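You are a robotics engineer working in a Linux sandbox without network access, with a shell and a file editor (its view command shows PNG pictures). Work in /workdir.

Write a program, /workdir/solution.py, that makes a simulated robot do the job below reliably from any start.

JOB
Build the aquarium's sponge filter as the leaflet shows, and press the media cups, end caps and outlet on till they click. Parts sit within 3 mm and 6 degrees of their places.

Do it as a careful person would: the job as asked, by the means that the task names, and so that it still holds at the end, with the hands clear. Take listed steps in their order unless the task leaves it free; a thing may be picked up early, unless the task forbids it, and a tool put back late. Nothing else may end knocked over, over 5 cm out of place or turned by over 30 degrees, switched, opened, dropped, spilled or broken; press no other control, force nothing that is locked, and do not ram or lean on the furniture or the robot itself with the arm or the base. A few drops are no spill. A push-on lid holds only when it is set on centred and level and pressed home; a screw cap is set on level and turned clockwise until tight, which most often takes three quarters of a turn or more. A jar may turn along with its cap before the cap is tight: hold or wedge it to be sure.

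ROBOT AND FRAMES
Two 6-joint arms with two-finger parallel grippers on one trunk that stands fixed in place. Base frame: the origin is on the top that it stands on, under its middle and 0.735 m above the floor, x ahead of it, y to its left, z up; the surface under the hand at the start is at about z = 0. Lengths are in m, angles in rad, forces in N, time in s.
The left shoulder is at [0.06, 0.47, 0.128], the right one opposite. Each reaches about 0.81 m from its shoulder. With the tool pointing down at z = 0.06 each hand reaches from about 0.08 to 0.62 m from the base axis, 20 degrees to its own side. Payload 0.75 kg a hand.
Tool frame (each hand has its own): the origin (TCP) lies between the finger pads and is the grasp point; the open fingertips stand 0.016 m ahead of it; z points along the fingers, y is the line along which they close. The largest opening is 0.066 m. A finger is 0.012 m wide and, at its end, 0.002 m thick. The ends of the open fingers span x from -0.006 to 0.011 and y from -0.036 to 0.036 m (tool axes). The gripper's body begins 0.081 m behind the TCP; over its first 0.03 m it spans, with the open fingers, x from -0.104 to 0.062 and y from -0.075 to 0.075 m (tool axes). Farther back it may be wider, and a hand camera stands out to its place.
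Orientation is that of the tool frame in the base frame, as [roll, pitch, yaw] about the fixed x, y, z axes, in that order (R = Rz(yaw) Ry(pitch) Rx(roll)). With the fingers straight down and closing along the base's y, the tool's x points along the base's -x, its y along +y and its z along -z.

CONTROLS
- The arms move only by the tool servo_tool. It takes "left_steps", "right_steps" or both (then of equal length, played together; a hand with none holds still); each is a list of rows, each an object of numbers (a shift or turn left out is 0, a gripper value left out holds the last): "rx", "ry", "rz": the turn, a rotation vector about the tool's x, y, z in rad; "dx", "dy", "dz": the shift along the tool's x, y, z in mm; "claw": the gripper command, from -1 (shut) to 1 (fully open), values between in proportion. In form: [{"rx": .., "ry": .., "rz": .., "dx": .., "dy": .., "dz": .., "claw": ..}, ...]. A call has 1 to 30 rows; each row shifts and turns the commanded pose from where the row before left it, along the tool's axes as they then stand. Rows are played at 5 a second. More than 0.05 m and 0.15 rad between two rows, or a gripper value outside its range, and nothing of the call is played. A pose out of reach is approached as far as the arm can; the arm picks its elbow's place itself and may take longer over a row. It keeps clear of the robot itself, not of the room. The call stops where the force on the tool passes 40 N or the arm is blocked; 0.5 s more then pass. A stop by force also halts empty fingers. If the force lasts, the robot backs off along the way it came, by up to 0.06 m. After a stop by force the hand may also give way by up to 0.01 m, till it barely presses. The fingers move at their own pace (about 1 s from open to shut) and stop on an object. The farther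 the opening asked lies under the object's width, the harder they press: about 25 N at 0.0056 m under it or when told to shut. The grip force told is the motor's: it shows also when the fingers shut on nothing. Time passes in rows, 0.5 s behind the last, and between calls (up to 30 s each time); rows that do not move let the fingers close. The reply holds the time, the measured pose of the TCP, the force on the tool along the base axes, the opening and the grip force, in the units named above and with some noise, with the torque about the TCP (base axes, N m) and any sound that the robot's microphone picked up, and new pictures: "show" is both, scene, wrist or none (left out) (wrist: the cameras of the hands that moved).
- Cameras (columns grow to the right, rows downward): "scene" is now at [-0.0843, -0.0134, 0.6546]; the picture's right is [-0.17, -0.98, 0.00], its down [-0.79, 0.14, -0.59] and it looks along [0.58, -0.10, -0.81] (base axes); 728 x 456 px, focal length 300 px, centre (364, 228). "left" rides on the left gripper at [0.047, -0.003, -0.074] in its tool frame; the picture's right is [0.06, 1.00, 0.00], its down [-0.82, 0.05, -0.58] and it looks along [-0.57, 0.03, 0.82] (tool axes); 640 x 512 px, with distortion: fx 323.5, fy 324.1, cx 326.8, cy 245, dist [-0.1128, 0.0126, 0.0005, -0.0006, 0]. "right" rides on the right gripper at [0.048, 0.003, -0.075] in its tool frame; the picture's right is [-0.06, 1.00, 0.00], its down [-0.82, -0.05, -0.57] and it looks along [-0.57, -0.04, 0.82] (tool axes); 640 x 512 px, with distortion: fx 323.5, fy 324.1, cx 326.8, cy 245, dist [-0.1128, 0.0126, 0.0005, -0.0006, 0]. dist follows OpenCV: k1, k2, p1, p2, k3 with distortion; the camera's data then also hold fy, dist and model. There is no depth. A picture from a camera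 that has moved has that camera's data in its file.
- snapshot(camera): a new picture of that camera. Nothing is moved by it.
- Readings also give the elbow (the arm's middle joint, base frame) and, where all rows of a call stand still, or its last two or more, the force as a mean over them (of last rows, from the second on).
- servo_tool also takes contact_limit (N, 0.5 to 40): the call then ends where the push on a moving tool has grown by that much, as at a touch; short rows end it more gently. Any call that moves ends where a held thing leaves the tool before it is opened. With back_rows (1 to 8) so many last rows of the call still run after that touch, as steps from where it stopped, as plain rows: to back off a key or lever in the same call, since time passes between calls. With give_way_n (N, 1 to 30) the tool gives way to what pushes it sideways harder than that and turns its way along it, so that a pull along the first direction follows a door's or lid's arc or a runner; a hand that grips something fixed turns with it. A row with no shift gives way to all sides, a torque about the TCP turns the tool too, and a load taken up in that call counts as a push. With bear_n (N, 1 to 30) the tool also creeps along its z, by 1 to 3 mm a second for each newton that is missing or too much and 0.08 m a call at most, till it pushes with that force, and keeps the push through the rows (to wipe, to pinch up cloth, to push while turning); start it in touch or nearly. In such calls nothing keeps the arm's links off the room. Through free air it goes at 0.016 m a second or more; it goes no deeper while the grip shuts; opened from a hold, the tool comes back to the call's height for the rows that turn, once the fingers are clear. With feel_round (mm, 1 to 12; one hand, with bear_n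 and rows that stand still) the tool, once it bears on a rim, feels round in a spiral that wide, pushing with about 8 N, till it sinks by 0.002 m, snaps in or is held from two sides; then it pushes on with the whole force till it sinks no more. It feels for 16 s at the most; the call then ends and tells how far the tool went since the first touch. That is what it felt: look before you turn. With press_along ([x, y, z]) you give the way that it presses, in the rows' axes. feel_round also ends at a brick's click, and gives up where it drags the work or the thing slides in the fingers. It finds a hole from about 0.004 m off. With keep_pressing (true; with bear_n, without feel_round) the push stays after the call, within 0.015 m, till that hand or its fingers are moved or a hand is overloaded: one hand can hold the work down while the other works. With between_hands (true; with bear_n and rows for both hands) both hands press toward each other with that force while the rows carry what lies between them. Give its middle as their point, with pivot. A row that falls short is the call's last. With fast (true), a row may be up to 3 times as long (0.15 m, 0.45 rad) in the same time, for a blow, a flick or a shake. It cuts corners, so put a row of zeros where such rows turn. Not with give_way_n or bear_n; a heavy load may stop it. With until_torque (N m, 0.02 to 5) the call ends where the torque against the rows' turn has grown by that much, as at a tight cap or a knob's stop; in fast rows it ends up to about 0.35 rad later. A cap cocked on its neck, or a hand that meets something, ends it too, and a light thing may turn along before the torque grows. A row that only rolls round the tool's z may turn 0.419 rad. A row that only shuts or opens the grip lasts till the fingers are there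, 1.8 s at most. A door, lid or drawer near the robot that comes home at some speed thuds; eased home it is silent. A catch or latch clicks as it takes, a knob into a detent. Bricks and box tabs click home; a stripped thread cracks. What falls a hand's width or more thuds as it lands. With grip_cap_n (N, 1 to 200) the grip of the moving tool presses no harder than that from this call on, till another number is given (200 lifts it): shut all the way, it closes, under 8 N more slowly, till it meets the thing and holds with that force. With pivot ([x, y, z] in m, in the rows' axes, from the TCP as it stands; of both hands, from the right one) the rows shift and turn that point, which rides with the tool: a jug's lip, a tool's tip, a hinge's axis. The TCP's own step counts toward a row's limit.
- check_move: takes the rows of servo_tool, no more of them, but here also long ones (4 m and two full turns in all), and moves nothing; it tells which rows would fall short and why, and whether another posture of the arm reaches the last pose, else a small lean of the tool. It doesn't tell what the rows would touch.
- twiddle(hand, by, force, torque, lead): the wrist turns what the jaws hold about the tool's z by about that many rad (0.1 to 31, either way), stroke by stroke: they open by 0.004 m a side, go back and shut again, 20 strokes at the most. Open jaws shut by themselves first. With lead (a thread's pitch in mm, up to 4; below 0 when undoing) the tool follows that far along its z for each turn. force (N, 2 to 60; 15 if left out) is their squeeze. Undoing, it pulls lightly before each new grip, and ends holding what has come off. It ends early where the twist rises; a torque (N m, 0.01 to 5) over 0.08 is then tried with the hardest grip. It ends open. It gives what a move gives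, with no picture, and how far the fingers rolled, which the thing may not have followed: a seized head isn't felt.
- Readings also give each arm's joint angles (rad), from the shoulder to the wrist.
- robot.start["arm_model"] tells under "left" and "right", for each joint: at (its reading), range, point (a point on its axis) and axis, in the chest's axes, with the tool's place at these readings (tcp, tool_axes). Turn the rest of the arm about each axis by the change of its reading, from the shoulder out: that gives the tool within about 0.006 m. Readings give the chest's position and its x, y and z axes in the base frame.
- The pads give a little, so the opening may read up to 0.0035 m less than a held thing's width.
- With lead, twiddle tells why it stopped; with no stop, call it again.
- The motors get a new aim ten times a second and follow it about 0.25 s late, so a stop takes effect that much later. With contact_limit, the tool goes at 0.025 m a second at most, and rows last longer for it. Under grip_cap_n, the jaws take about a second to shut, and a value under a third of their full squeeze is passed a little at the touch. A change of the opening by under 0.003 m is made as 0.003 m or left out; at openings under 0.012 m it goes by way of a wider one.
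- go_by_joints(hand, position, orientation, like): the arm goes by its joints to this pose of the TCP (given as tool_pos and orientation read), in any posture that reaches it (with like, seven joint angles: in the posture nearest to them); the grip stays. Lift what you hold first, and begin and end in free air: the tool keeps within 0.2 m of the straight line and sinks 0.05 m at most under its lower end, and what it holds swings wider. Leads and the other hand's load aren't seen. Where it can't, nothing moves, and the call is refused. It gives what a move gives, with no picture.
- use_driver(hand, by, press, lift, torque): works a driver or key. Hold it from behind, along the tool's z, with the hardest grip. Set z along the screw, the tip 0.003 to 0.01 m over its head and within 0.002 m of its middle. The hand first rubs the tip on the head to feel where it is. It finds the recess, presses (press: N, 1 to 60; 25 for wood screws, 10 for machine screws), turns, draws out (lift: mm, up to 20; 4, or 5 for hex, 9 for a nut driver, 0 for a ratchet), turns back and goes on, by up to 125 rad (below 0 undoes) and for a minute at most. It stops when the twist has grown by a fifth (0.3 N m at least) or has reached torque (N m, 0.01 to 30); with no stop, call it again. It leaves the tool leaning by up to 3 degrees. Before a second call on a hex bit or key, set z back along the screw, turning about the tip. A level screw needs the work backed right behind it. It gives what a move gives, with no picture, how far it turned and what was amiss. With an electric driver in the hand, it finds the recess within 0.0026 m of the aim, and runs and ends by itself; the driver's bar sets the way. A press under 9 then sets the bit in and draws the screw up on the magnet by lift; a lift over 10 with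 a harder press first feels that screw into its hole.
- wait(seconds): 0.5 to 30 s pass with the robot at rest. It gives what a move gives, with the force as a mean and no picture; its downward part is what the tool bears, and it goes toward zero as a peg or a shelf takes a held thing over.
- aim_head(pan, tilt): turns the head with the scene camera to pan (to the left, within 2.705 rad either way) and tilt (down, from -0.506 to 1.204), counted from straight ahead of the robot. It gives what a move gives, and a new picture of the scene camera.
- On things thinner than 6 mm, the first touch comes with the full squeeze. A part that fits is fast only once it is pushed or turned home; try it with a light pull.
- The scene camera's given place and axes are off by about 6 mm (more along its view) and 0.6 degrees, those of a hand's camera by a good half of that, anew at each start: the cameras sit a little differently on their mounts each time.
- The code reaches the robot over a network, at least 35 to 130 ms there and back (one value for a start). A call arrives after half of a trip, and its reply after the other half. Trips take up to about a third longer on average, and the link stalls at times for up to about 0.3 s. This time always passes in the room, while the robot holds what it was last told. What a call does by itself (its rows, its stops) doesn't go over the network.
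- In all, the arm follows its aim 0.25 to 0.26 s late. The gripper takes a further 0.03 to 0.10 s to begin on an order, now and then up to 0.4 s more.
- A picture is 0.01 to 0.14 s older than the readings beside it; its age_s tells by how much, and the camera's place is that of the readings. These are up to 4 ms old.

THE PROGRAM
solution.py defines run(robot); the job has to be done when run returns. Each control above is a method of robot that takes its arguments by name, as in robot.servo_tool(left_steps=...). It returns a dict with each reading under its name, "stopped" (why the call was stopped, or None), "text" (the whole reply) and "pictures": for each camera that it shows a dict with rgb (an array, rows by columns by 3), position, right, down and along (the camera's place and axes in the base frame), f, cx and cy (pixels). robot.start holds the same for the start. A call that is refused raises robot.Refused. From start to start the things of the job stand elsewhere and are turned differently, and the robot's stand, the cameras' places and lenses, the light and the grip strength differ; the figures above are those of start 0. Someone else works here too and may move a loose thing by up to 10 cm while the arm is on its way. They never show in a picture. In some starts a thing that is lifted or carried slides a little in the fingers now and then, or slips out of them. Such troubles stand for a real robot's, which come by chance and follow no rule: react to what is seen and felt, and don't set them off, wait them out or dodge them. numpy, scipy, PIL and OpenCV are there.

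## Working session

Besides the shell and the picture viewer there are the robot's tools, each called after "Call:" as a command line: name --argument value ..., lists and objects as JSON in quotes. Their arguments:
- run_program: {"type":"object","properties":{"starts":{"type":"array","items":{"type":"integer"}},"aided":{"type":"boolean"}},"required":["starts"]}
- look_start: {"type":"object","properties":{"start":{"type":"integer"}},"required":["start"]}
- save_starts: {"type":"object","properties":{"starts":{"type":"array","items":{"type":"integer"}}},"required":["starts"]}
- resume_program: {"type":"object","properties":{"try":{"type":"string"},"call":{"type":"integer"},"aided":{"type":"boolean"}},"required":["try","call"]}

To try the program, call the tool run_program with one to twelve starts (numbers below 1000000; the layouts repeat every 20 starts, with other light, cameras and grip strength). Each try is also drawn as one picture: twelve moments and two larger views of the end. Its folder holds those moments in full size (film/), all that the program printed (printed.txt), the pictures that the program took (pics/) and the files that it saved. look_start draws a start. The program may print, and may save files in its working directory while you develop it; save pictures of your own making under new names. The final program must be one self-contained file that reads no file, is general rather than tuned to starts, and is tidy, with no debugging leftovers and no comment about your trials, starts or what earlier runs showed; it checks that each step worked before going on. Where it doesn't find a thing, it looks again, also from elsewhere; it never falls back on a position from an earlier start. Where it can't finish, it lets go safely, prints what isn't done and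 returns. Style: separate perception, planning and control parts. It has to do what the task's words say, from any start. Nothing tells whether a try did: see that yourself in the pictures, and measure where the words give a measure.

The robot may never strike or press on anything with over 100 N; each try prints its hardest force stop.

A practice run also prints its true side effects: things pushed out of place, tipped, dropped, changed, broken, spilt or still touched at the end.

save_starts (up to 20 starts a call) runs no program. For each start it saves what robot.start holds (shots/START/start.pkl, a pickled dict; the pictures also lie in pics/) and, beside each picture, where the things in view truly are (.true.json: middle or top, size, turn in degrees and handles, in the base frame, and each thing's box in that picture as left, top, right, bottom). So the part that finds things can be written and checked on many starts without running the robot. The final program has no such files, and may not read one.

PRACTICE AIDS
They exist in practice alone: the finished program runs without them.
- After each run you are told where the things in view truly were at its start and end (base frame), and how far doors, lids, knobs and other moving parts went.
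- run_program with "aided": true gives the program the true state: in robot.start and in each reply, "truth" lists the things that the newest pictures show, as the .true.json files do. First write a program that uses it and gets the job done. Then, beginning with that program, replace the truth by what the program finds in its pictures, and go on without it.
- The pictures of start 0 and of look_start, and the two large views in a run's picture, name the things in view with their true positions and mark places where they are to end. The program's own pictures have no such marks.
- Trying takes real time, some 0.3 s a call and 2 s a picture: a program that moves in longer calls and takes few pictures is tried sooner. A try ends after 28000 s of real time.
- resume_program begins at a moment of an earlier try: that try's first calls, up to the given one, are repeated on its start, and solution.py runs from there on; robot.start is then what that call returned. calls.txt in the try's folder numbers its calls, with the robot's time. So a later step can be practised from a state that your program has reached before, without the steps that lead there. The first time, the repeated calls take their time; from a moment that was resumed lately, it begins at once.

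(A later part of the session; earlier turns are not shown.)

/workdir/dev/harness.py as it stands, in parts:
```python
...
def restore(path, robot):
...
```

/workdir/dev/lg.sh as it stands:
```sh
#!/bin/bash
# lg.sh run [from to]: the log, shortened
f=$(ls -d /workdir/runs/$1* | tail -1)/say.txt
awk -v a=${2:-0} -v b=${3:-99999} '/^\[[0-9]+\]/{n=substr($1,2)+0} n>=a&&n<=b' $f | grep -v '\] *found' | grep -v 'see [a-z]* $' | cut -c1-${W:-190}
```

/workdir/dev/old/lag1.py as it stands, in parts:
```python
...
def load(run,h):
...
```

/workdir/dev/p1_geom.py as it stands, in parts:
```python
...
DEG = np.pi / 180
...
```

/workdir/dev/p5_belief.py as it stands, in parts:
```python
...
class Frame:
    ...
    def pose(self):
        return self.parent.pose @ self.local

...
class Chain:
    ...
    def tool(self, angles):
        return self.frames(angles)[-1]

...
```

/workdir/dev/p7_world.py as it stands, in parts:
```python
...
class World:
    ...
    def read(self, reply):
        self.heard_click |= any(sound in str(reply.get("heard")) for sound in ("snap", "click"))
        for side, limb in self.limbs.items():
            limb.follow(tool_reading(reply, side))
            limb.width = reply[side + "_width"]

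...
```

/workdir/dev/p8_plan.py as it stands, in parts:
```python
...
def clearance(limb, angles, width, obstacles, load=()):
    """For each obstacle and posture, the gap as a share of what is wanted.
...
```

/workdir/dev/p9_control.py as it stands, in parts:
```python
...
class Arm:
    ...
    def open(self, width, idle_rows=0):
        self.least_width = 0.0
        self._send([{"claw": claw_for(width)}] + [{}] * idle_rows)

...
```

```bash
cd /workdir/dev; grep -n "class Linkage" -A62 p5_belief.py; grep -n "class Chain" -A70 p1_geom.py
```

```text
199:class Linkage:
200-    """Where an arm truly is: offsets and sag of its joints, shifts of its base and tool."""
201-
202-    PRIOR = np.diag(np.r_[[2 * DEG] * 3, [3 * DEG] * 3, [0.5 * DEG] * 6, [6 * MM] * 3, [1.5 * MM] * 3] ** 2)
203-
204-    def __init__(self, belief, chain):
205-        self.belief, self.chain, self.errors = belief, chain, np.zeros(len(self.PRIOR))
206-        self.slot = belief.enrol(self, self.PRIOR)
207-        self.set(np.zeros(6))
208-
209-    def set(self, read):
210-        """Takes the joint angles as they are read."""
211-        offsets, sag, base, tool = np.split(self.errors, [6, 12, 15])
212-        self.read, self.weight = read, self.chain.weight(read)
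213-        self.angles = read + offsets + sag * self.weight
214-        self.pose = pose(base) @ self.chain.tool(self.angles) @ pose(tool)
215-        self._slopes = None
216-
217-    def correct(self, change):
218-        self.errors += change
219-        self.set(self.read)
220-
221-    def slopes(self):
222-        if self._slopes is None:
223-            joints, shift = self.chain.jacobian(self.angles), np.eye(6, 3)
224-            self._slopes = np.hstack([joints, joints * self.weight, shift, shift @ self.pose[:3, :3]])
225-        result = self.belief.slopes()
226-        result[:, self.slot] = self._slopes
227-        return result
228-
229-    def solve(self, frame):
230-        """The true joint angles for a pose, or a stack of them."""
231-        return self.chain.solve(pose(-self.errors[12:15]) @ frame @ pose(-self.errors[15:]))
232-
233-    def frames(self, angles):
234-        """The true frames of upper arm, forearm and tool at true joint angles."""
235-        _, upper, _, fore, _, _, tool = (pose(self.errors[12:15]) @ f for f in self.chain.frames(angles))
236-        return upper, fore, tool @ pose(self.errors[15:])
237-
238-    def as_read(self, angles):
239-        """What the joints would read at these true angles."""
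240-        rough = angles - self.errors[:6]
241-        return rough - self.errors[6:12] * self.chain.weight(rough)
```

```bash
cd /workdir/dev; W=210 ./lg.sh 041 570 724 | awk 'NR<=14 || NR>=26' | head -42; grep -n "class Chain" -A62 p*.py | cut -d- -f3- | cut -c1-160
```

```text
[570] TAKE spon left cost 0.3 slants 13 29 w 51  [333. 153. 176.] t16 sponge [333, 149, 175] t16; sponge [426, -264, 39] t0
[578]    grip 51 -> 0.0506 3.8
[580]   see left tube:0.74/72/1.4 cup:0.98/51/0.6 stra:0.94/47/0.5 spon:0.69/340/1.7 stra:0.67/56/1.0
[580]   in hand [-1.6 -0.1 -2.7 -0.6  0.3 -1.2]
[583]   see left tube:0.79/165/3.0 spon:0.63/342/1.6 cup:0.95/65/1.5 stra:0.94/115/1.7 cup:1.00/21/1.6 stra:0.67/51/1.1
[584]   see right spon:0.77/162/2.1 tube:0.94/202/1.6 stra:0.97/148/4.1 stra:0.70/112/2.8 cup:0.99/40/2.2
[584]    sight 2 [ 0.2 -1.6 92.5  0.9  0.   0. ] sd [0.4 0.3 0.3 0.1 0.2 1. ] sponge [339, 154, 204] t1; sponge [426, -264, 39] t0; foot [338, 90, 26] t0
[585]      glide  [-1.3 -0.4 83.   0.1 -0.   0. ] F [7.0, -7.5, 3.2] w 0.0506 4.2
[586]   see left spon:0.64/345/1.6 tube:0.79/164/2.5 cup:0.97/66/1.4 stra:0.96/104/1.5 cup:1.00/24/0.6 stra:0.80/48/0.9
[587]   see right spon:0.77/163/2.1 tube:0.96/202/1.9 stra:0.95/148/1.2 stra:0.69/111/1.8 cup:0.96/40/1.3
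[587]    sight 2 [-1.7 -0.  82.9  0.2 -0.1  0. ] sd [0.3 0.3 0.3 0.1 0.2 0.9] sponge [336, 156, 194] t1; sponge [426, -264, 39] t0; foot [338, 90, 26] t0
[588]      glide  [-0.1 -0.6 75.1  0.1 -0.1  0. ] F [-0.1, -0.9, 5.1] w 0.0506 4.1
[589]      glide  [-1.  -0.7 71.3 -0.1  0.   0. ] F [7.1, -7.3, 2.8] w 0.0506 4.1
[595]    grip 51 -> 0.0517 4.3
[610]      glide  [-5.6  3.2 71.3 -3.7  3.8  0. ] F [2.8, -2.8, 4.7] w 0.0512 12.8
[611]      glide  [-8.1  6.7 67.5 -3.   2.8  0. ] F [-8.0, 9.6, -3.2] w 0.0512 11.2
[612]      glide  [-10.3   7.5  65.6  -2.5   2.6   0. ] F [-11.2, 13.8, -5.6] w 0.0512 10.6
[613]      glide  [-10.9   8.8  64.5  -2.4   2.5   0. ] F [-9.9, 10.6, -5.8] w 0.051 10.3
[614]   see left !spon:0.16/352/4.0 tube:0.79/110/1.7
[615]   see right tube:0.95/203/1.0 spon:0.66/144/2.3 stra:0.98/132/2.3 stra:0.76/112/0.8 cup:0.93/44/0.6
[615]    sight 2 [  4.6   0.8  72.7 -26.4  17.5   0. ] sd [0.7 0.8 0.3 1.7 1.1 3.1] sponge [331, 165, 179] t34; sponge [426, -264, 39] t0; foot [338, 90, 26] t0
[617]      glide  [ -7.7   8.6  60.2 -23.   15.1   0. ] F [3.4, -4.3, 3.0] w 0.051 10.6
[619]      glide  [ -6.1  31.6  43.1 -20.2  12.8   0. ] F [7.5, -7.1, 1.6] w 0.0502 12.4
[621]      glide  [  8.2  44.5  46.3 -20.9  13.4   0. ] F [0.4, -1.0, 1.9] w 0.0502 12.1
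[623]      glide  [ 26.   58.3  47.6 -21.1  13.2   0. ] F [2.2, -2.6, 1.6] w 0.0502 12.0
[624]   see left !spon:0.08/348/4.6 stra:0.83/39/2.8
[625]   see right tube:0.93/191/1.2 spon:0.90/120/2.5 stra:0.92/156/3.4 stra:0.76/111/0.7 cup:0.95/39/0.5
[625]    sight 2 [ 30.5  41.2  61.7 -30.1  39.2   0. ] sd [0.7 0.7 0.4 2.  2.6 1.8] sponge [355, 218, 158] t60; sponge [426, -264, 39] t0; foot [338, 90, 26] t0
[630]      glide  [ 31.9  40.2  33.5 -25.5  38.9   0. ] F [7.6, -8.7, 1.2] w 0.0502 12.0
[635]      glide  [108.2 -15.2  42.3 -13.2  43.2   0. ] F [14.6, -21.0, 0.3] w 0.0502 12.0
[718]    << servo_tool None ['heard: thud']
[724]   see right !spon:0.04/119/0.3 !stra:0.26/80/2.2
[724]    refute right sponge True 2659 misfit 0.99 share -0.55 [336. 159. 112.] sponge [522, 7, 34] t90; sponge [426, -264, 39] t0
[724] TROUBLE the sponge has not stayed on
[724] ROUND open 5 t 1725.5 cpu 96 worst h,t [4.4 7.3]
[724] TROUBLE there is no free way for the left arm
[724] ROUND open 5 t 1725.5 cpu 97 worst h,t [4.4 7.3]
[724] TROUBLE there is no free way for the left arm
[724] ROUND open 5 t 1725.5 cpu 98 worst h,t [4.4 7.3]
[724] TROUBLE there is no free way for the left arm
[724] ROUND open 5 t 1725.5 cpu 100 worst h,t [4.4 7.3]
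[724] TROUBLE there is no free way for the left arm
p5_belief.py:142:class Chain:
    """The kinematics of an arm: waist, shoulder, elbow, forearm roll, wrist and tool roll."""

    AXES = (Z, Y, Y, Z, Y, Z)
    LOW = np.array([-150, -60, 24, -150, 14, -167]) * DEG
    HIGH = np.array([150, 75, 155, 150, 119, 167]) * DEG

    def __init__(self, model, chest):
        joints = np.array(model["point"] + [model["tcp"]])[[1, 3, 5, 7]] + chest
        self.shoulder = joints[0]
        self.upper, self.fore, self.hand = np.linalg.norm(np.diff(joints, axis=0), axis=1)

    def frames(self, angles):
        """The frame behind each joint, and that of the tool; for one posture or a stack."""
        frame, result = pose(self.shoulder), []
        for index, length in enumerate((0, 0, self.upper, 0, self.fore, 0)):
            frame = frame @ pose(length * Z) @ about(self.AXES[index], angles[..., index])
            result.append(frame)
        return result + [frame @ pose(self.hand * Z)]

    def tool(self, angles):
        return self.frames(angles)[-1]

    def solve(self, tool):
        """Joint angles, elbow up, for one pose or a stack.  Out of reach the arm stretches."""
        wrist = tool[..., :3, 3] - self.hand * tool[..., :3, 2] - self.shoulder
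        x, y, z = np.moveaxis(wrist, -1, 0)
        cosine = (x * x + y * y + z * z - self.upper ** 2 - self.fore ** 2) / (2 * self.upper * self.fore)
        waist, elbow = np.arctan2(y, x), np.arccos(np.clip(cosine, -1, 1))
        shoulder = (np.arctan2(np.hypot(x, y), z)
                    - np.arctan2(self.fore * np.sin(elbow), self.upper + self.fore * np.cos(elbow)))
        rest = about(Y, -shoulder - elbow) @ about(Z, -waist) @ tool
        return np.stack([waist, shoulder, elbow, np.arctan2(rest[..., 1, 2], rest[..., 0, 2]),
                         np.arccos(np.clip(rest[..., 2, 2], -1, 1)),
                         np.arctan2(rest[..., 2, 1], -rest[..., 2, 0])], -1)

    def room(self, angles):
        """How far the joint nearest to its limit is from it."""
        return np.minimum(angles - self.LOW, self.HIGH - angles).min(-1)

    def jacobian(self, angles):
        *joints, tool = self.frames(angles)
        axes = np.array([frame[:3, :3] @ axis for frame, axis in zip(joints, self.AXES)])
        arms = tool[:3, 3] - np.array([frame[:3, 3] for frame in joints])
        return np.hstack([np.cross(axes, arms), axes]).T

    def weight(self, angles):
        """Rough torque of the arm's weight on each joint, as a share of its largest."""
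        _, upper, fore, _, hand, _, _ = self.frames(angles)
        lean = [np.cross(frame[..., :3, 2], -Z) for frame in (upper, fore, hand)]
        loads = (0.55 * lean[0] + 0.35 * lean[1] + 0.1 * lean[2], 0.8 * lean[1] + 0.2 * lean[2], lean[2])
        result = np.zeros(np.shape(angles))
        for joint, frame, load in zip((1, 2, 4), (upper, fore, hand), loads):
            result[..., joint] = (frame[..., :3, 1] * load).sum(-1)
        return result


class Linkage:
    """Where an arm truly is: offsets and sag of its joints, shifts of its base and tool."""

    PRIOR = np.diag(np.r_[[2 * DEG] * 3, [3 * DEG] * 3, [0.5 * DEG] * 6, [6 * MM] * 3, [1.5 * MM] * 3] ** 2)

    def __init__(self, belief, chain):
```

```bash
cd /workdir/dev; sed -n 1,137p p8_plan.py; sed -n 155,211p p8_plan.py
```

```text
# ======================================================================
# Planning: how to hold a part, with which arm, from where to watch, and the way there.
# ======================================================================

class Stuck(Exception):
    """The work cannot go on in the way that was tried."""


JAW_PLAY = 6.5 * MM
STAND_OFF = 55 * MM
HOVER = 22 * MM
PITCHES = np.arange(-170, 181, 10) * DEG
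SIGHT_LINE = np.array([-np.sin(14 * DEG), 0, np.cos(14 * DEG)])

Hold = namedtuple("Hold", "tools width cost")
Carry = namedtuple("Carry", "cost limb width take put")
NO_CARRY = Carry(np.inf, None, None, None, None)


def opening_for(width):
    return min(width + 2 * JAW_PLAY, WIDEST)


def backed_off(tool, distance):
    """The tool drawn up and back from where it holds a part."""
    return shifted(tool, distance * unit(Z - tool[..., :3, 2]))


@cache
def holds_of(kind):
    """The ways to hold a part.  Each lists tool poses, in the part's frame, that are all alike."""
    holds = []
    for grip, pitch, shallow in product(kind.grips, PITCHES, (False, True)):
        pad = PAD + shallow * 3 * MM * Z
        tools = grip.frames @ about(Y, np.pi - pitch) @ pose(-pad)
        holds += [Hold(alike, grip.width, grip.cost + 1.5 * shallow)
                  for alike in (tools[:, None] if kind.keyed else [tools])]
    return holds


def hold_on(body, width):
    """The hold that a hand has on a part."""
    tool = inverse(body.local)
    if body.kind.keyed:
        return Hold(tool[None], width, 0)
    return Hold(ALL_ROUND @ about(Z, np.arctan2(tool[0, 1], tool[1, 1])) @ tool, width, 0)


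def squared(kind, frame):
    """The pose of a round part that lies, rolled so that its y is level."""
    if kind.keyed or abs(frame[2, 2]) > 0.95:
        return frame
    return frame @ about(Z, np.arctan2(frame[2, 1], frame[2, 0]))


def rolled_like(kind, frame, model):
    """The pose of a round part, rolled about its axis to be most like another pose."""
    if kind.keyed:
        return frame
    return pose(frame[:3, 3], turn_between(model[:3, 2], frame[:3, 2]) @ model[:3, :3])


def clearance(limb, angles, width, obstacles, load=()):
    """For each obstacle and posture, the gap as a share of what is wanted.

    More room is wanted round the hand's body and the arm than round the fingertips.
    """
    upper, fore, tool = limb.linkage.frames(angles)
    hand = np.vstack([transform(at, shape.points) for shape, at in [(PALM, np.eye(4))] + jaws(width)])
    clouds = [(transform(tool, hand), np.clip(6 * MM - 0.12 * hand[:, 2], 0, 22 * MM)),
              (transform(fore, FOREARM.points), 22 * MM), (transform(upper, UPPER_ARM.points), 22 * MM)]
    clouds += [(transform(tool @ at, shape.points), 4 * MM) for shape, at in load]
    shares = np.full((len(obstacles), len(angles)), 9.0)
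    for points, wanted in clouds:
        low, high = points.min(1) - FAR, points.max(1) + FAR
        for index, (shape, frame) in enumerate(obstacles):
            corners = transform(frame, shape.points)
            near = ((low < corners.max(0)) & (high > corners.min(0))).all(1)
            if near.any():
                local = transform(inverse(frame), points[near])
                gaps = np.min([solid.gap(local) for solid in shape.solids], 0)
                share = np.where(gaps < FAR, gaps / wanted, 9).min(1)
                shares[index, near] = np.minimum(shares[index, near], share)
    return shares


def awkwardness(limb, tools):
    """What tool poses cost whatever stands round them: joints near their ends, twist and slant."""
    angles = limb.linkage.solve(tools)
    room, slant = limb.chain.room(angles), np.arccos(np.clip(-tools[..., 2, 2], -1, 1))
    cost = (2 * np.clip(1 - room / (20 * DEG), 0, 1) ** 2 + 0.3 * angles[..., 3] ** 2
            + ((slant - 25 * DEG) / (35 * DEG)) ** 2)
    return np.where((room > 0) & (slant < 82 * DEG) & (np.abs(tools[..., 2, 1]) < 0.35), cost, np.inf)


def crowding(limb, tools, width, obstacles):
    """What tool poses cost for being close to obstacles."""
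    angles = limb.linkage.solve(tools)
    shares = clearance(limb, angles, width, obstacles)
    cost = np.where(shares > 0.45, np.clip(1.6 - shares, 0, None) ** 2, np.inf).sum(0)
    return np.where(limb.chain.room(angles) > 0, cost, np.inf)


class Site:
    """A part at some pose among obstacles, with the height by which it has to come and go.

    Tool poses like the `shunned` ones, which have failed before, cost extra.
    """

    def __init__(self, kind, frame, obstacles, rise=HOVER, shunned=()):
        self.kind, self.frame, self.rise = kind, squared(kind, frame), rise
        self.obstacles, self.shunned = obstacles, shunned
        self.least, self.best = cache(self._least), cache(self._best)

    def _least(self, limb):
        """For each hold, a cost that it cannot fall below."""
        return awkwardness(limb, self.frame @ np.array([hold.tools for hold in holds_of(self.kind)])).min(1)

    def _best(self, limb, index):
        return self.judge(limb, holds_of(self.kind)[index])

    def judge(self, limb, hold):
        """The least cost of a hold, with the way in and out, and the tool's pose for it."""
        tools = self.frame @ hold.tools
        costs, obstacles = awkwardness(limb, tools), self.obstacles + [(self.kind, self.frame)]
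        for failed in self.shunned:
            costs += np.exp(-(((tools - failed)[:, :3] / (0.6, 0.6, 0.6, 20 * MM)) ** 2).sum((1, 2)))
        for stage in (tools, backed_off(tools, STAND_OFF / 2), backed_off(tools, STAND_OFF),
                      shifted(tools, self.rise * Z)):
            possible = np.isfinite(costs)
            if possible.any():
                costs[possible] += crowding(limb, stage[possible], opening_for(hold.width), obstacles)
        return costs.min(), tools[costs.argmin()]


def viewpoints(limb, target, slant, obstacles, screens, across):
    """Tool poses, the best first, from which the hand's camera sees round a point.

    It looks about `slant` from straight down, and rather not along the direction `across`.
    """
    heading, pitch, distance = (a.ravel() for a in np.meshgrid(
        np.arange(0, 360, 15) * DEG, np.arange(-30, 61, 15) * DEG, (0.16, 0.2, 0.25)))
    back = shifted(np.tile(np.eye(4), (len(pitch), 1, 1)), -limb.mount[:3, 3] - distance[:, None] * SIGHT_LINE)
    tools = shifted(about(Z, heading) @ about(Y, np.pi - pitch) @ back, target)
    looks = tools[:, :3, :3] @ SIGHT_LINE
    costs = (0.5 * awkwardness(limb, tools) + ((np.arccos(-looks[:, 2]) - slant) / (25 * DEG)) ** 2
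             + 15 * distance + 3 * (unit(looks * (1, 1, 0)) @ across) ** 2)
    marks = target + np.random.default_rng(0).uniform(-15 * MM, 15 * MM, (40, 3))
    judged = np.zeros(len(tools), bool)
    while costs.min() < np.inf:
        index = costs.argmin()
        if judged[index]:
            costs[index] = np.inf
            yield tools[index]
        else:
            eye = transform(tools[index], limb.mount[:3, 3])
            depth = cast([(shape.solids, shifted(frame, -eye)) for shape, frame in screens], unit(marks - eye))[1]
            costs[index] += 8 * np.mean(depth < distance[index] - 35 * MM)
            costs[index] += crowding(limb, tools[index, None], limb.width, obstacles)[0]
            judged[index] = True


def route(limb, goal, obstacles, load=()):
    """Postures that lead to the goal posture, rising and drawing back as far as needed to clear everything."""
    linkage, chain = limb.linkage, limb.chain
    ends = np.array([linkage.angles, goal])
    tools, best = linkage.frames(ends)[2], (0.0, None)
    for retreat, height in product((0, 0.06, 0.12), np.r_[0, np.arange(0.12, 0.42, 0.04)]):
        vias = shifted(tools, -retreat * tools[:, :3, 2])
        vias[:, 2, 3] = np.maximum(vias[:, 2, 3], height)
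        vias = vias[np.abs(vias - tools).max((1, 2)) > 0]
        corners = np.array([ends[0], *np.clip(linkage.solve(vias), chain.LOW, chain.HIGH), ends[1]])
        path, way = resample(chain, corners, 12 * MM)
        shares = clearance(limb, path, limb.width, obstacles, load).min(0)
        near_ends = np.minimum(shares[0] + way / 0.03, shares[-1] + (way[-1] - way) / 0.03)
        if (shares >= np.minimum(0.85 * near_ends - 0.1, 4)).all():
            return corners
        spare = (shares - np.minimum(near_ends - 0.4, 0.4)).min()
        if spare > best[0]:
            best = spare, corners
    return best[1]


def resample(chain, corners, step, ease=False):
    """Postures along straight joint moves between corners, about a step of the hand apart."""
    fine = np.vstack([np.linspace(a, b, 30) for a, b in zip(corners, corners[1:])])
    probes = transform(chain.tool(fine), 0.25 * np.array([0 * X, -Z, 0.7 * X, 0.7 * Y]))
    way = np.r_[0, np.cumsum(np.linalg.norm(np.diff(probes, axis=0), axis=2).max(1))]
    marks = np.linspace(0, 1, int(way[-1] / step * (1.3 if ease else 1)) + 2)
    marks = way[-1] * (marks - ease * 0.1 * np.sin(2 * np.pi * marks))
    return np.array([np.interp(marks, way, column) for column in fine.T]).T, marks
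```

```bash
cd /workdir/dev; sed -n 288,348p p8_plan.py; cat rep.py; grep -n "class Limb" -A42 p7_world.py
```

```text
            return self.make_room(first.body, ahead[1:]) or first
        return first

    def make_room(self, body, ahead):
        """A move that takes a later part away from the side of a part that cannot be gripped, or None."""
        def gap(option):
            points = transform(inverse(body.pose) @ option[0].body.pose, option[0].body.kind.points)
            return np.linalg.norm(points[:, None] - body.kind.points, axis=2).min()

        for option in sorted([option for option in ahead if option[0].body], key=gap):
            if gap(option) < 70 * MM and (relay := self.relay(*option, np.inf)):
                return relay
        return None

    def relay(self, move, put, limit):
        """A move that sets a loose part down where it is easy to take when its turn comes, or None."""
        body, best = move.body, None
        if body is None or body.step or self.relays[body] >= self.MOST_RELAYS:
            return None
        obstacles = self.world.things([body], limbs=False)
        take = Site(body.kind, body.pose, obstacles, HOVER, self.shunned)
        for frame in self.resting_places(body):
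            onward = plan_carry(self.limbs, Site(body.kind, frame, put.obstacles), put, limit)
            if onward.limb:
                there = plan_carry(self.limbs, take, Site(body.kind, frame, obstacles), 3 * (limit - onward.cost))
                if there.limb:
                    limit, best = onward.cost + there.cost / 3, Move(move.step, body, there, frame)
        return best

    def aside(self, move):
        """A move that gets rid of the held part, leaving it upright if it can.

        If the fingers reach below the part, it has to be let go a little above the board.
        """
        body, hold = move.body, hold_on(move.body, move.carry.width)
        obstacles = self.world.things([body], limbs=False)
        for height in np.array([0, 8, 16, 30]) * MM:
            frames = [shifted(frame, height * Z) for frame in self.resting_places(body)]
            options = [(*Site(body.kind, frame, obstacles).judge(move.carry.limb, hold), frame) for frame in frames]
            cost, tool, frame = min(options, key=lambda option: option[0] + 3 * (not upright(option[2])))
            if cost < np.inf:
                return move._replace(carry=move.carry._replace(put=tool), spot=frame)
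        raise Stuck("there is no place to set the %s down" % body.kind.name)

    def resting_places(self, body):
        kind = body.kind
        return [pose(spot) @ about(Z, yaw) @ rest
                for spot, rest in product(self.free_spots(body), kind.rests[:kind.steady])
                for yaw in (np.arange(0, 360, 30) * DEG if kind.keyed or not upright(rest) else [0])]

    def free_spots(self, body):
        """The roomiest place on the board to either side of the foot, the nearer one first."""
        board = self.world.of_kind(BOARD)[0].pose
        grid = np.array([(x, y, 0) for x in np.arange(-0.11, 0.06, 0.015) for y in np.arange(-0.34, 0.35, 0.02)])
        spots = transform(board, grid)
        others = np.vstack([transform(other.pose, other.kind.points) for other in self.world.bodies
                            if other is not body and other.kind is not BOARD])
        room = np.linalg.norm(spots[:, None, :2] - others[:, :2], axis=2).min(1)
        merit = np.minimum(room, 0.11) - 0.2 * np.hypot(spots[:, 0] - 0.32, np.abs(spots[:, 1]) - 0.2)
        chosen = [spots[np.where(side * grid[:, 1] > 0, merit, -1).argmax()] for side in (-1, 1)]
        return sorted(chosen, key=lambda spot: np.linalg.norm(spot - body.pose[:3, 3]))
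# offline replay of a recorded run's perception:  w, pic = at(run, call)  (world just before that snapshot)
exec(open('/workdir/dev/off.py').read())
from PIL import Image
class Rec:
    def __init__(s, run):
        s.dir = sorted(glob.glob('/workdir/runs/%s*' % run))[-1]; s.L = pickle.load(open(s.dir + '/log.pkl', 'rb'))
        s.first = min(int(f.split('_')[-1][:-4]) for f in glob.glob(s.dir + '/ck_adv_*.pkl'))
        s.off = int(open(s.dir + '/calls.txt').read().strip().split('\n')[-1].split()[0].strip('.:')) - len(s.L)
    def pic(s, n):
        name, k, o = s.L[n - 1 - s.off]; c = k['camera']; d = dict(o['pictures'][c])
        fs = sorted(glob.glob(s.dir + '/pics/*_%s.png' % c)); own = [i + 1 + s.off for i, x in enumerate(s.L) if x[0] == 'snapshot' and x[1]['camera'] == c]
        d['rgb'] = np.array(Image.open(fs[len(fs) - len(own) + own.index(n)]).convert('RGB')); STATE['truth'] = o.get('truth'); return Picture(c, d)
    def at(s, n, ck=None, quiet=True):
        ck = ck or max(k for k in (int(f.split('_')[-1][:-4]) for f in glob.glob(s.dir + '/ck_adv_*.pkl')) if k < n)
        j = restore(s.dir + '/ck_adv_%d.pkl' % ck, None); w = j.world
        for i in range(ck + 1, n):
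            name, k, o = s.L[i - 1 - s.off]; STATE['n'] = i
            if name == 'snapshot': w.observe(s.pic(i), w.bodies)
            else: w.read(o)
        STATE['n'] = n
        return j, s.pic(n)
def say(*a): builtins.print('[%d]' % STATE['n'], *a)
def show(w, p, name='x'): overlay(w, p, name); return cv2.imread('ov_%s.jpg' % name)
def desc(kind, f): return '%s c%s ax%s x%s' % (kind.name, (transform(f, kind.centre) / MM).round(1), f[:3, 2].round(2), f[:3, 0].round(2))
23:class Limb:
24-    """What is believed about one arm, its hand and its camera."""
25-
26-    PLAY = spread(0.6, 0.15)
27-
28-    def __init__(self, belief, start, side):
29-        self.side, self.width = side, start[side + "_width"]
30-        self.chain = Chain(start["arm_model"][side], start["chest position"])
31-        self.linkage = Linkage(belief, self.chain)
32-        self.tool = Frame(belief, self.linkage, np.eye(4), self.PLAY)
33-        self.reading = tool_reading(start, side)
34-        self.mount = inverse(self.reading) @ Picture(side, start["pictures"][side]).reported
35-        self.camera = Frame(belief, self.tool, self.mount, camera_doubt(self.mount, 2.2, 0.25))
36-        self.linkage.set(self.chain.solve(self.reading))
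37-
38-    def follow(self, reading):
39-        """Takes a new reading of the tool's pose."""
40-        move = twist_between(self.reading, reading)
41-        way = np.linalg.norm(move[:3]) + 0.15 * np.linalg.norm(move[3:])
42-        self.reading = reading
43-        self.linkage.set(self.chain.solve(reading))
44-        self.tool.fade(np.exp(-way / 0.15), self.PLAY)
45-        slot = self.linkage.slot
46-        self.linkage.belief.covariance[slot, slot] += Linkage.PRIOR * way * 0.001
47-
48-    def pieces(self, tool=None):
49-        """The arm as it stands, or with its tool at another pose, as (shape, pose)."""
50-        tool = self.tool.pose if tool is None else tool
51-        upper, fore, _ = self.linkage.frames(self.linkage.solve(tool))
52-        hand = [(PALM, np.eye(4))] + jaws(self.width)
53-        return [(UPPER_ARM, upper), (FOREARM, fore)] + [(shape, tool @ at) for shape, at in hand]
54-
55-
56-class World:
57-    """The robot and the things round it, kept up to date from readings and pictures."""
58-
59-    GOOD_MATCH = 0.5
60-    MOST_SURPRISE = 6.0
61-    PLAIN_VIEW = 20
62-    SLACKS = (2.5, 7)
63-
64-    def __init__(self, start):
65-        self.belief, self.bodies, self.heard_click = Belief(), [], False
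```

```bash
cd /workdir/dev; cat off.py; grep -n -B4 "no free way" /workdir/runs/032_start202/say.txt | cut -c1-200; cat > /tmp/nf.py <<'E'
exec(open('/workdir/dev/rep.py').read())
j = restore('/workdir/runs/041_start217/ck_adv_724.pkl', None); w = j.world
limb = w.limbs['left']; print(limb.linkage.angles / DEG, limb.tool.pose.round(3))
things = w.things([limb]); s = clearance(limb, limb.linkage.angles[None], limb.width, things)[:, 0]
print([(getattr(t[0], 'name', '?'), round(x, 2)) for t, x in zip(things, s) if x < 3])
E
python3 /tmp/nf.py
```

```text
import os; os.environ['OPENBLAS_NUM_THREADS']='1'
import glob
for f in sorted(glob.glob('/workdir/dev/p[0-9a-z]_*.py'))+['/workdir/dev/harness.py']: exec(compile(open(f).read(),f,'exec'))
os.makedirs('/tmp/w',exist_ok=True); os.chdir('/tmp/w'); os.environ['NOOV']='1'
def start_of(i):
    s=pickle.load(open(f'/workdir/shots/{i}/start.pkl','rb')); s['truth']=json.load(open(f'/workdir/shots/{i}/pics/000_scene.true.json'))['things']; return s
30-[20]   see right 
31-[22]    grip 35 -> 0.0332 33.4
32-[24]   see right foot:0.59/208/5.6 outl:0.66/148/1.7
33-[24]   in hand [-1.   0.6 -1.   1.9 -1.9 -1. ]
34:[24] TROUBLE there is no free way for the right arm
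[-64.95  52.31  41.7  125.29  81.23  29.14] [[-0.51 -0.29  0.81  0.45]
 [ 0.68 -0.72  0.17  0.02]
 [ 0.53  0.64  0.56  0.41]
 [ 0.    0.    0.    1.  ]]
[('?', np.float64(-1.29)), ('?', np.float64(-0.2)), ('?', np.float64(0.24))]
```

```bash
cd /workdir/dev; W=200 ./lg.sh 032_start202 12 60 | grep -v " see " | head -24;  W=200 ./lg.sh 032_start211 | grep -B32 -A12 "does not go on" | grep -v " see " | cut -c1-150
```

```text
[12] ROUND open 10 t 44.0 cpu 21 worst h,t [0 0]
[16]    new outl [417. -85.  21.] t91 0.68/0.75  outlet [414, -82, 21] t90
[16] TAKE outl right cost 1.7 slants 10 8 w 35 relay [417. -85.  21.] t91 outlet [414, -82, 21] t90
[22]    grip 35 -> 0.0332 33.4
[24]   in hand [-1.   0.6 -1.   1.9 -1.9 -1. ]
[24] TROUBLE there is no free way for the right arm
[24] RECOVER outlet [413, -82, 46] t90
[28]      glide  [ 0.9 -8.6 -0.3 -0.1 -0.1  0.1] F [1.2, 1.2, 4.9] w 0.0332 32.5
[29]      glide  [ 0.2 -0.6  0.4 -0.2 -0.3 -0. ] F [-2.7, -2.0, 13.5] w 0.0329 32.7
[30]      lean 0 [ 0.4 -0.6  0.7 -0.4 -0.5  0.1] F [3.6, 0.5, 3.4] w 0.0329 32.9
[32] ROUND open 10 t 119.4 cpu 53 worst h,t [0 0]
[36] TAKE cup left cost 0.2 slants 20 20 w 50  [491. 188.  32.] t0 cup [486, 190, 32] t0; cup [278, -239, 32] t0
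[43]    grip 50 -> 0.0489 32.9
[45]   in hand [ 1.3 -0.  -1.5 -0.5  0.2 -1.6]
[50]    sight 2 [-3.1 -1.2 32.  -0.  -0.3  0. ] sd [0.4 0.3 0.3 0.2 0.2 0.9] cup [338, 48, 87] t0; cup [278, -239, 32] t0; foot [340, -15, 26] t0
[51]      glide  [-1.5 -0.3 19.8 -0.  -0.   0. ] F [0.4, -0.8, 3.3] w 0.0489 33.6
[52]      glide  [-0.1  0.3 20.  -0.1 -0.1  0. ] F [-3.0, 3.6, -4.8] w 0.0489 33.4
[54]    sight 2 [-0.4 -0.1 20.7 -0.2 -0.2  0. ] sd [0.3 0.3 0.3 0.2 0.2 0.8] cup [340, 49, 76] t0; cup [278, -239, 32] t0; foot [340, -15, 26] t0
[55]      glide  [-0.7  1.5 15.7 -0.1 -0.2  0. ] F [0.8, -0.7, 3.9] w 0.0489 33.1
[56]      glide  [ 0.2 -0.2 15.6 -0.  -0.1  0. ] F [-5.8, 9.2, -0.9] w 0.0489 33.0
[57]      glide  [-0.3  0.7  2.8 -0.1  0.   0. ] F [0.7, -0.8, 3.8] w 0.0489 32.8
[58]      lean 4 [-0.8  1.3  2.   0.1 -0.2  0. ] F [-1.6, 2.5, 6.5] w 0.0489 32.4
[59]      lean 9 [-0.5  1.1  1.8 -0.1 -0.   0. ] F [2.6, -3.4, 18.2] w 0.0489 33.1
[60]    << servo_tool None ['heard: snap']
[302]      lean 4 [-2.9 -3.  12.5 -0.   0.3  0. ] F [-0.3, -2.4, 0.9] w 0.0271 28.6
[303]      glide  [-1.6  0.9 25.2 -0.1 -0.1  0. ] F [-9.9, -15.5, -5.6] w 0.0271 28.1
[305]    sight 2 [ 0.1  3.  25.3  0.3 -2.1  0. ] sd [0.4 0.3 0.3 0.3 0.6 1. ] cap [313, 240, 18] t0; cap [337, 53, 177] t1; foot [335, -13, 26] t0
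[306]      glide  [-0.3  0.5 25.1 -0.1 -0.4  0. ] F [-9.2, -15.5, -6.6] w 0.0271 27.6
[307]      glide  [-0.3  0.3 21.1 -0.1 -0.   0. ] F [1.7, 2.4, 2.7] w 0.0271 27.7
[309]    sight 2 [ 0.4  0.9 21.1 -0.1  0.8  0. ] sd [0.4 0.3 0.3 0.6 0.6 0.9] cap [313, 240, 18] t0; cap [337, 51, 173] t2; foot [335, -13, 26] t0
[310]      glide  [-0.2  0.5 13.4  0.2  0.5  0. ] F [13.0, 20.6, 4.9] w 0.0271 27.6
[311]      glide  [-0.9  1.6  9.2 -0.  -0.5  0. ] F [10.3, 16.7, 6.4] w 0.0271 27.9
[312]      lean 4 [-2.1 -1.9  7.7  0.3  0.1  0. ] F [-2.5, -5.2, -2.7] w 0.0271 28.5
[313]      glide  [ 1.  -0.1 24.9 -0.2 -0.   0. ] F [-5.3, -9.5, -2.3] w 0.0271 27.7
[315]    sight 2 [ 1.8 -1.6 23.9 -0.6  0.4  0. ] sd [0.4 0.3 0.3 0.8 0.8 1. ] cap [313, 240, 18] t0; cap [339, 52, 175] t1; foot [335, -13, 26] t0
[316]      glide  [-1.9  0.1 20.3  0.1 -0.1  0. ] F [0.6, 1.0, -0.4] w 0.0271 28.0
[317]      glide  [-0.9  0.9 20.6 -0.  -0.4  0. ] F [-4.5, -6.1, -2.5] w 0.0271 28.5
[319]    sight 2 [-0.1  1.3 21.7  0.5 -0.2  0. ] sd [0.4 0.3 0.3 0.7 0.7 0.9] cap [313, 240, 18] t0; cap [337, 54, 173] t0; foot [335, -13, 26] t0
[320]      glide  [ 0.5  0.3 16.4  0.1  0.1  0. ] F [10.1, 14.2, 2.2] w 0.0271 28.0
[321]      glide  [ 0.3 -0.2  9.4 -0.4 -0.6  0. ] F [3.3, 4.6, -0.3] w 0.0271 28.1
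[322]      lean 4 [-1.2 -3.4 10.4 -0.   0.3  0. ] F [-7.4, -11.5, -4.7] w 0.0271 28.3
[323]      glide  [-0.  -0.5 25.2 -0.3 -0.4  0. ] F [-9.8, -15.8, -5.9] w 0.0271 28.4
[323] RECOVER cap [313, 240, 18] t0; cap [337, 53, 177] t1
[324]      glide  [-0.7 -1.1 37.2 -0.3 -0.4  0. ] F [-9.9, -16.4, -6.6] w 0.0271 28.2
[330]      glide  [ 1.3 -2.2  7.8  0.3  0.3  0. ] F [-0.8, 0.2, 3.4] w 0.0271 27.9
[331]      glide  [ 1.4 -2.   8.3  0.2  0.2  0. ] F [0.4, 2.3, -6.1] w 0.0271 28.3
[332]      glide  [ 1.5  0.1  1.1 -0.2  0.1  0. ] F [-1.6, 0.0, 11.3] w 0.0271 28.1
[333]      lean 0 [ 1.4  0.2  1.2 -0.2  0.1  0. ] F [0.1, -1.2, -3.0] w 0.0271 28.3
[335] TROUBLE the end cap does not go on
[335] ROUND open 3 t 755.6 cpu 165 worst h,t [1.2 1. ]
[339] TAKE cap left cost 0.7 slants 19 19 w 27  [310. 239.  18.] t0 cap [313, 240, 18] t0; cap [271, -215, 18] t0
[345]    grip 28 -> 0.0268 28.4
[347]   in hand [ 0.1 -0.1 -0.6  0.7 -0.3 -0.6]
[352]    sight 2 [-4.1  1.4 32.1  1.6  0.6  0. ] sd [0.4 0.4 0.3 1.  0.9 1.2] cap [333, 53, 184] t1; cap [271, -215, 18] t0; foot [335, -13, 26] t0
[353]      glide  [-3.3 -0.3 18.   0.2 -0.4  0. ] F [-3.1, 6.7, -0.9] w 0.0268 27.7
[354]      glide  [-3.5 -0.4 20.4  0.2 -0.5  0. ] F [-0.9, 0.0, -6.9] w 0.0268 27.9
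[355]      glide  [-1.6 -0.4 19.3  0.1 -0.1  0. ] F [6.6, -12.7, 1.5] w 0.0268 28.0
[356]      glide  [-0.3  0.6 19.7  0.1 -0.1  0. ] F [4.1, -6.6, -0.6] w 0.0268 27.8
```

```bash
cd /workdir/dev; cat > /tmp/cp.py <<'E'
import pickle,sys,glob,numpy as np
np.set_printoptions(precision=1,suppress=True,linewidth=200)
run,a,b=sys.argv[1],int(sys.argv[2]),int(sys.argv[3])
L=pickle.load(open(sorted(glob.glob('/workdir/runs/'+run+'*'))[-1]+'/log.pkl','rb'))
for i,(n,k,o) in enumerate(L,1):
    if a<=i<=b and n!='snapshot':
        side='left' if 'left_steps' in k else 'right'
        tp=np.array(o[side+'_tool_pos'])*1000; T=o.get('truth') or []; out=[]
        for nm in ('cap','strainer','sponge'):
            c=[t for t in T if nm in t['name']]
            s=min(c,key=lambda t:np.linalg.norm(np.array(t['centre'])*1000-tp)) if c else None
            out+=[nm[:3],s and (np.array(s['centre'])*1000).round().astype(int).tolist(),s and s['tilt']]
        print(i,side[0],len(k[side+'_steps']),*out)
E
python3 /tmp/cp.py 032_start211 266 324;  W=200 ./lg.sh 032_start211 250 302 | grep -v " see " | cut -c1-70 | head -40
```

```text
267 r 5 cap [338, 53, 173] 1 str [335, 51, 111] 0 spo [336, 51, 113] 0
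270 r 5 cap [338, 51, 167] 1 str [335, 51, 111] 0 spo [336, 51, 113] 0
271 r 3 cap [338, 52, 169] 0 str [335, 51, 111] 0 spo [336, 51, 113] 0
272 r 10 cap [339, 53, 163] 2 str [335, 51, 111] 0 spo [336, 51, 113] 0
273 r 5 cap [336, 49, 163] 1 str [334, 49, 111] 4 spo [334, 49, 113] 4
274 r 4 cap [338, 53, 175] 1 str [335, 51, 111] 0 spo [335, 51, 113] 0
277 r 3 cap [336, 51, 172] 1 str [335, 51, 111] 0 spo [335, 51, 113] 0
278 r 3 cap [338, 53, 177] 1 str [335, 51, 111] 0 spo [335, 51, 113] 0
279 r 4 cap [338, 53, 175] 1 str [335, 51, 111] 0 spo [335, 51, 113] 0
282 r 5 cap [338, 52, 164] 1 str [335, 51, 111] 0 spo [335, 51, 113] 0
283 r 4 cap [338, 53, 169] 1 str [335, 51, 111] 0 spo [335, 51, 113] 0
284 r 10 cap [338, 53, 163] 2 str [335, 51, 111] 0 spo [335, 51, 113] 0
285 r 5 cap [336, 50, 163] 1 str [335, 50, 111] 3 spo [334, 49, 113] 3
286 r 4 cap [337, 52, 176] 1 str [335, 51, 111] 0 spo [335, 51, 113] 0
289 r 4 cap [336, 52, 171] 1 str [335, 51, 111] 0 spo [335, 51, 113] 0
292 r 11 cap [335, 54, 161] 1 str [336, 52, 111] 2 spo [335, 52, 113] 2
293 r 5 cap [334, 50, 162] 1 str [335, 51, 111] 0 spo [335, 51, 113] 0
294 r 4 cap [335, 53, 176] 1 str [335, 51, 111] 0 spo [335, 51, 113] 0
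297 r 4 cap [338, 52, 175] 1 str [335, 51, 111] 0 spo [335, 51, 113] 0
300 r 4 cap [338, 52, 165] 1 str [335, 51, 111] 0 spo [335, 51, 113] 0
301 r 8 cap [338, 53, 163] 1 str [335, 51, 111] 0 spo [335, 51, 113] 0
302 r 5 cap [336, 49, 164] 1 str [335, 51, 111] 0 spo [336, 51, 113] 0
303 r 4 cap [337, 53, 177] 1 str [335, 51, 111] 0 spo [336, 51, 113] 0
306 r 5 cap [337, 51, 177] 2 str [335, 51, 111] 0 spo [336, 51, 113] 0
307 r 4 cap [337, 51, 173] 2 str [335, 51, 111] 0 spo [336, 51, 113] 0
310 r 4 cap [337, 51, 165] 2 str [335, 51, 111] 0 spo [336, 51, 113] 0
311 r 8 cap [336, 52, 161] 1 str [335, 51, 111] 0 spo [336, 51, 113] 0
312 r 5 cap [335, 49, 160] 1 str [335, 50, 111] 2 spo [336, 50, 113] 2
313 r 5 cap [338, 51, 177] 2 str [335, 51, 111] 0 spo [336, 51, 113] 0
316 r 4 cap [336, 53, 173] 1 str [335, 51, 111] 0 spo [336, 51, 113] 0
317 r 3 cap [337, 54, 173] 0 str [335, 51, 111] 0 spo [336, 51, 113] 0
320 r 4 cap [338, 54, 168] 1 str [335, 51, 111] 0 spo [336, 51, 113] 0
321 r 9 cap [338, 53, 161] 1 str [336, 52, 111] 2 spo [337, 52, 113] 2
322 r 5 cap [336, 50, 162] 1 str [335, 51, 111] 0 spo [336, 51, 113] 0
323 r 4 cap [337, 53, 177] 1 str [335, 51, 111] 0 spo [336, 51, 113] 0
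324 r 4 cap [337, 52, 189] 1 str [335, 51, 111] 0 spo [336, 51, 113] 0
[253] TAKE cap right cost 0.8 slants 19 20 w 27  [ 410. -343.   18.] t
[259]    grip 28 -> 0.0271 28.0
[261]   in hand [-1.   0.  -1.6 -0.1 -1.5 -0.5]
[266]    sight 2 [ 1.3  0.  30.9  0.8 -0.5  0. ] sd [0.4 0.3 0.3 0.9 0
[267]      glide  [ 0.7  0.3 21.6 -0.2  0.1  0. ] F [6.1, 10.5, 1.6] w
[269]    sight 2 [ 1.5  1.6 21.9 -0.  -1.1  0. ] sd [0.4 0.3 0.3 0.7 0
[270]      glide  [ 0.2 -1.6 15.6 -0.   0.3  0. ] F [-3.3, -5.4, -0.7]
[271]      glide  [ 1.  -0.1 17.7  0.   0.   0. ] F [-5.6, -8.8, -2.2]
[272]      glide  [ 2.   1.4 11.3 -0.6 -1.3  0. ] F [7.5, 12.3, 10.5] 
[273]      lean 4 [-0.9 -3.2 12.  -0.3  0.2  0. ] F [-8.2, -13.9, -3.7
[274]      glide  [ 0.3  0.5 23.3 -0.3 -0.2  0. ] F [-9.7, -15.4, -5.8
[276]    sight 2 [ 1.2  1.5 23.2 -0.  -0.4  0. ] sd [0.4 0.3 0.3 0.8 0
[277]      glide  [-0.7 -1.5 20.4  0.3  0.4  0. ] F [-1.6, -1.6, -4.2]
[278]      glide  [ 0.6  0.6 24.9 -0.2 -0.2  0. ] F [-7.6, -12.3, -5.5
[279]      glide  [ 0.4  0.7 23.6 -0.2 -0.2  0. ] F [5.1, 8.7, 4.2] w 
[281]    sight 2 [ 1.   1.5 23.6  0.3 -0.3  0. ] sd [0.4 0.3 0.3 0.7 0
[282]      glide  [ 0.3  0.1 12.1  0.6  0.2  0. ] F [11.6, 19.1, 4.1] 
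[283]      glide  [ 0.9  0.8 17.  -0.1 -0.2  0. ] F [13.3, 19.8, 4.9] 
[284]      glide  [ 0.8  1.7 11.5 -0.6 -0.9  0. ] F [8.5, 12.4, 10.6] 
[285]      lean 4 [-1.1 -2.5 11.6 -0.2  0.1  0. ] F [-7.8, -12.7, -4.8
[286]      glide  [ 0.1  0.2 24.3 -0.2  0.1  0. ] F [-10.2, -15.3, -5.
[288]    sight 2 [ 2.1  1.2 24.5 -0.1 -0.2  0. ] sd [0.4 0.3 0.3 0.7 0
[289]      glide  [-0.3 -0.1 19.2  0.1  0.2  0. ] F [12.5, 19.5, 4.6] 
[291]    sight 2 [ 0.7  0.9 19.3 -0.4  0.2  0. ] sd [0.4 0.3 0.3 0.7 0
[292]      glide  [-0.5  1.4  9.2 -0.7 -0.7  0. ] F [8.0, 11.8, 7.8] w
[293]      lean 4 [-2.2 -2.4  9.9 -0.1  0.3  0. ] F [-6.3, -10.5, -2.5
[294]      glide  [-0.8  1.1 24.4 -0.3 -0.1  0. ] F [-9.6, -15.9, -6.0
[296]    sight 2 [-2.9  2.  24.6 -0.3 -0.7  0. ] sd [0.4 0.3 0.3 0.8 0
[297]      glide  [-0.5  0.4 23.5  0.1 -0.1  0. ] F [-10.1, -15.8, -6.
[299]    sight 2 [-0.   1.1 23.6  0.3  0.1  0. ] sd [0.4 0.3 0.3 0.7 0
[300]      glide  [-0.  -0.1 13.8  0.1  0.3  0. ] F [12.8, 20.3, 5.2] 
[301]      glide  [-0.9  0.8 11.1 -0.6 -0.7  0. ] F [5.2, 8.9, 5.0] w 
[302]      lean 4 [-2.9 -3.  12.5 -0.   0.3  0. ] F [-0.3, -2.4, 0.9] 
```

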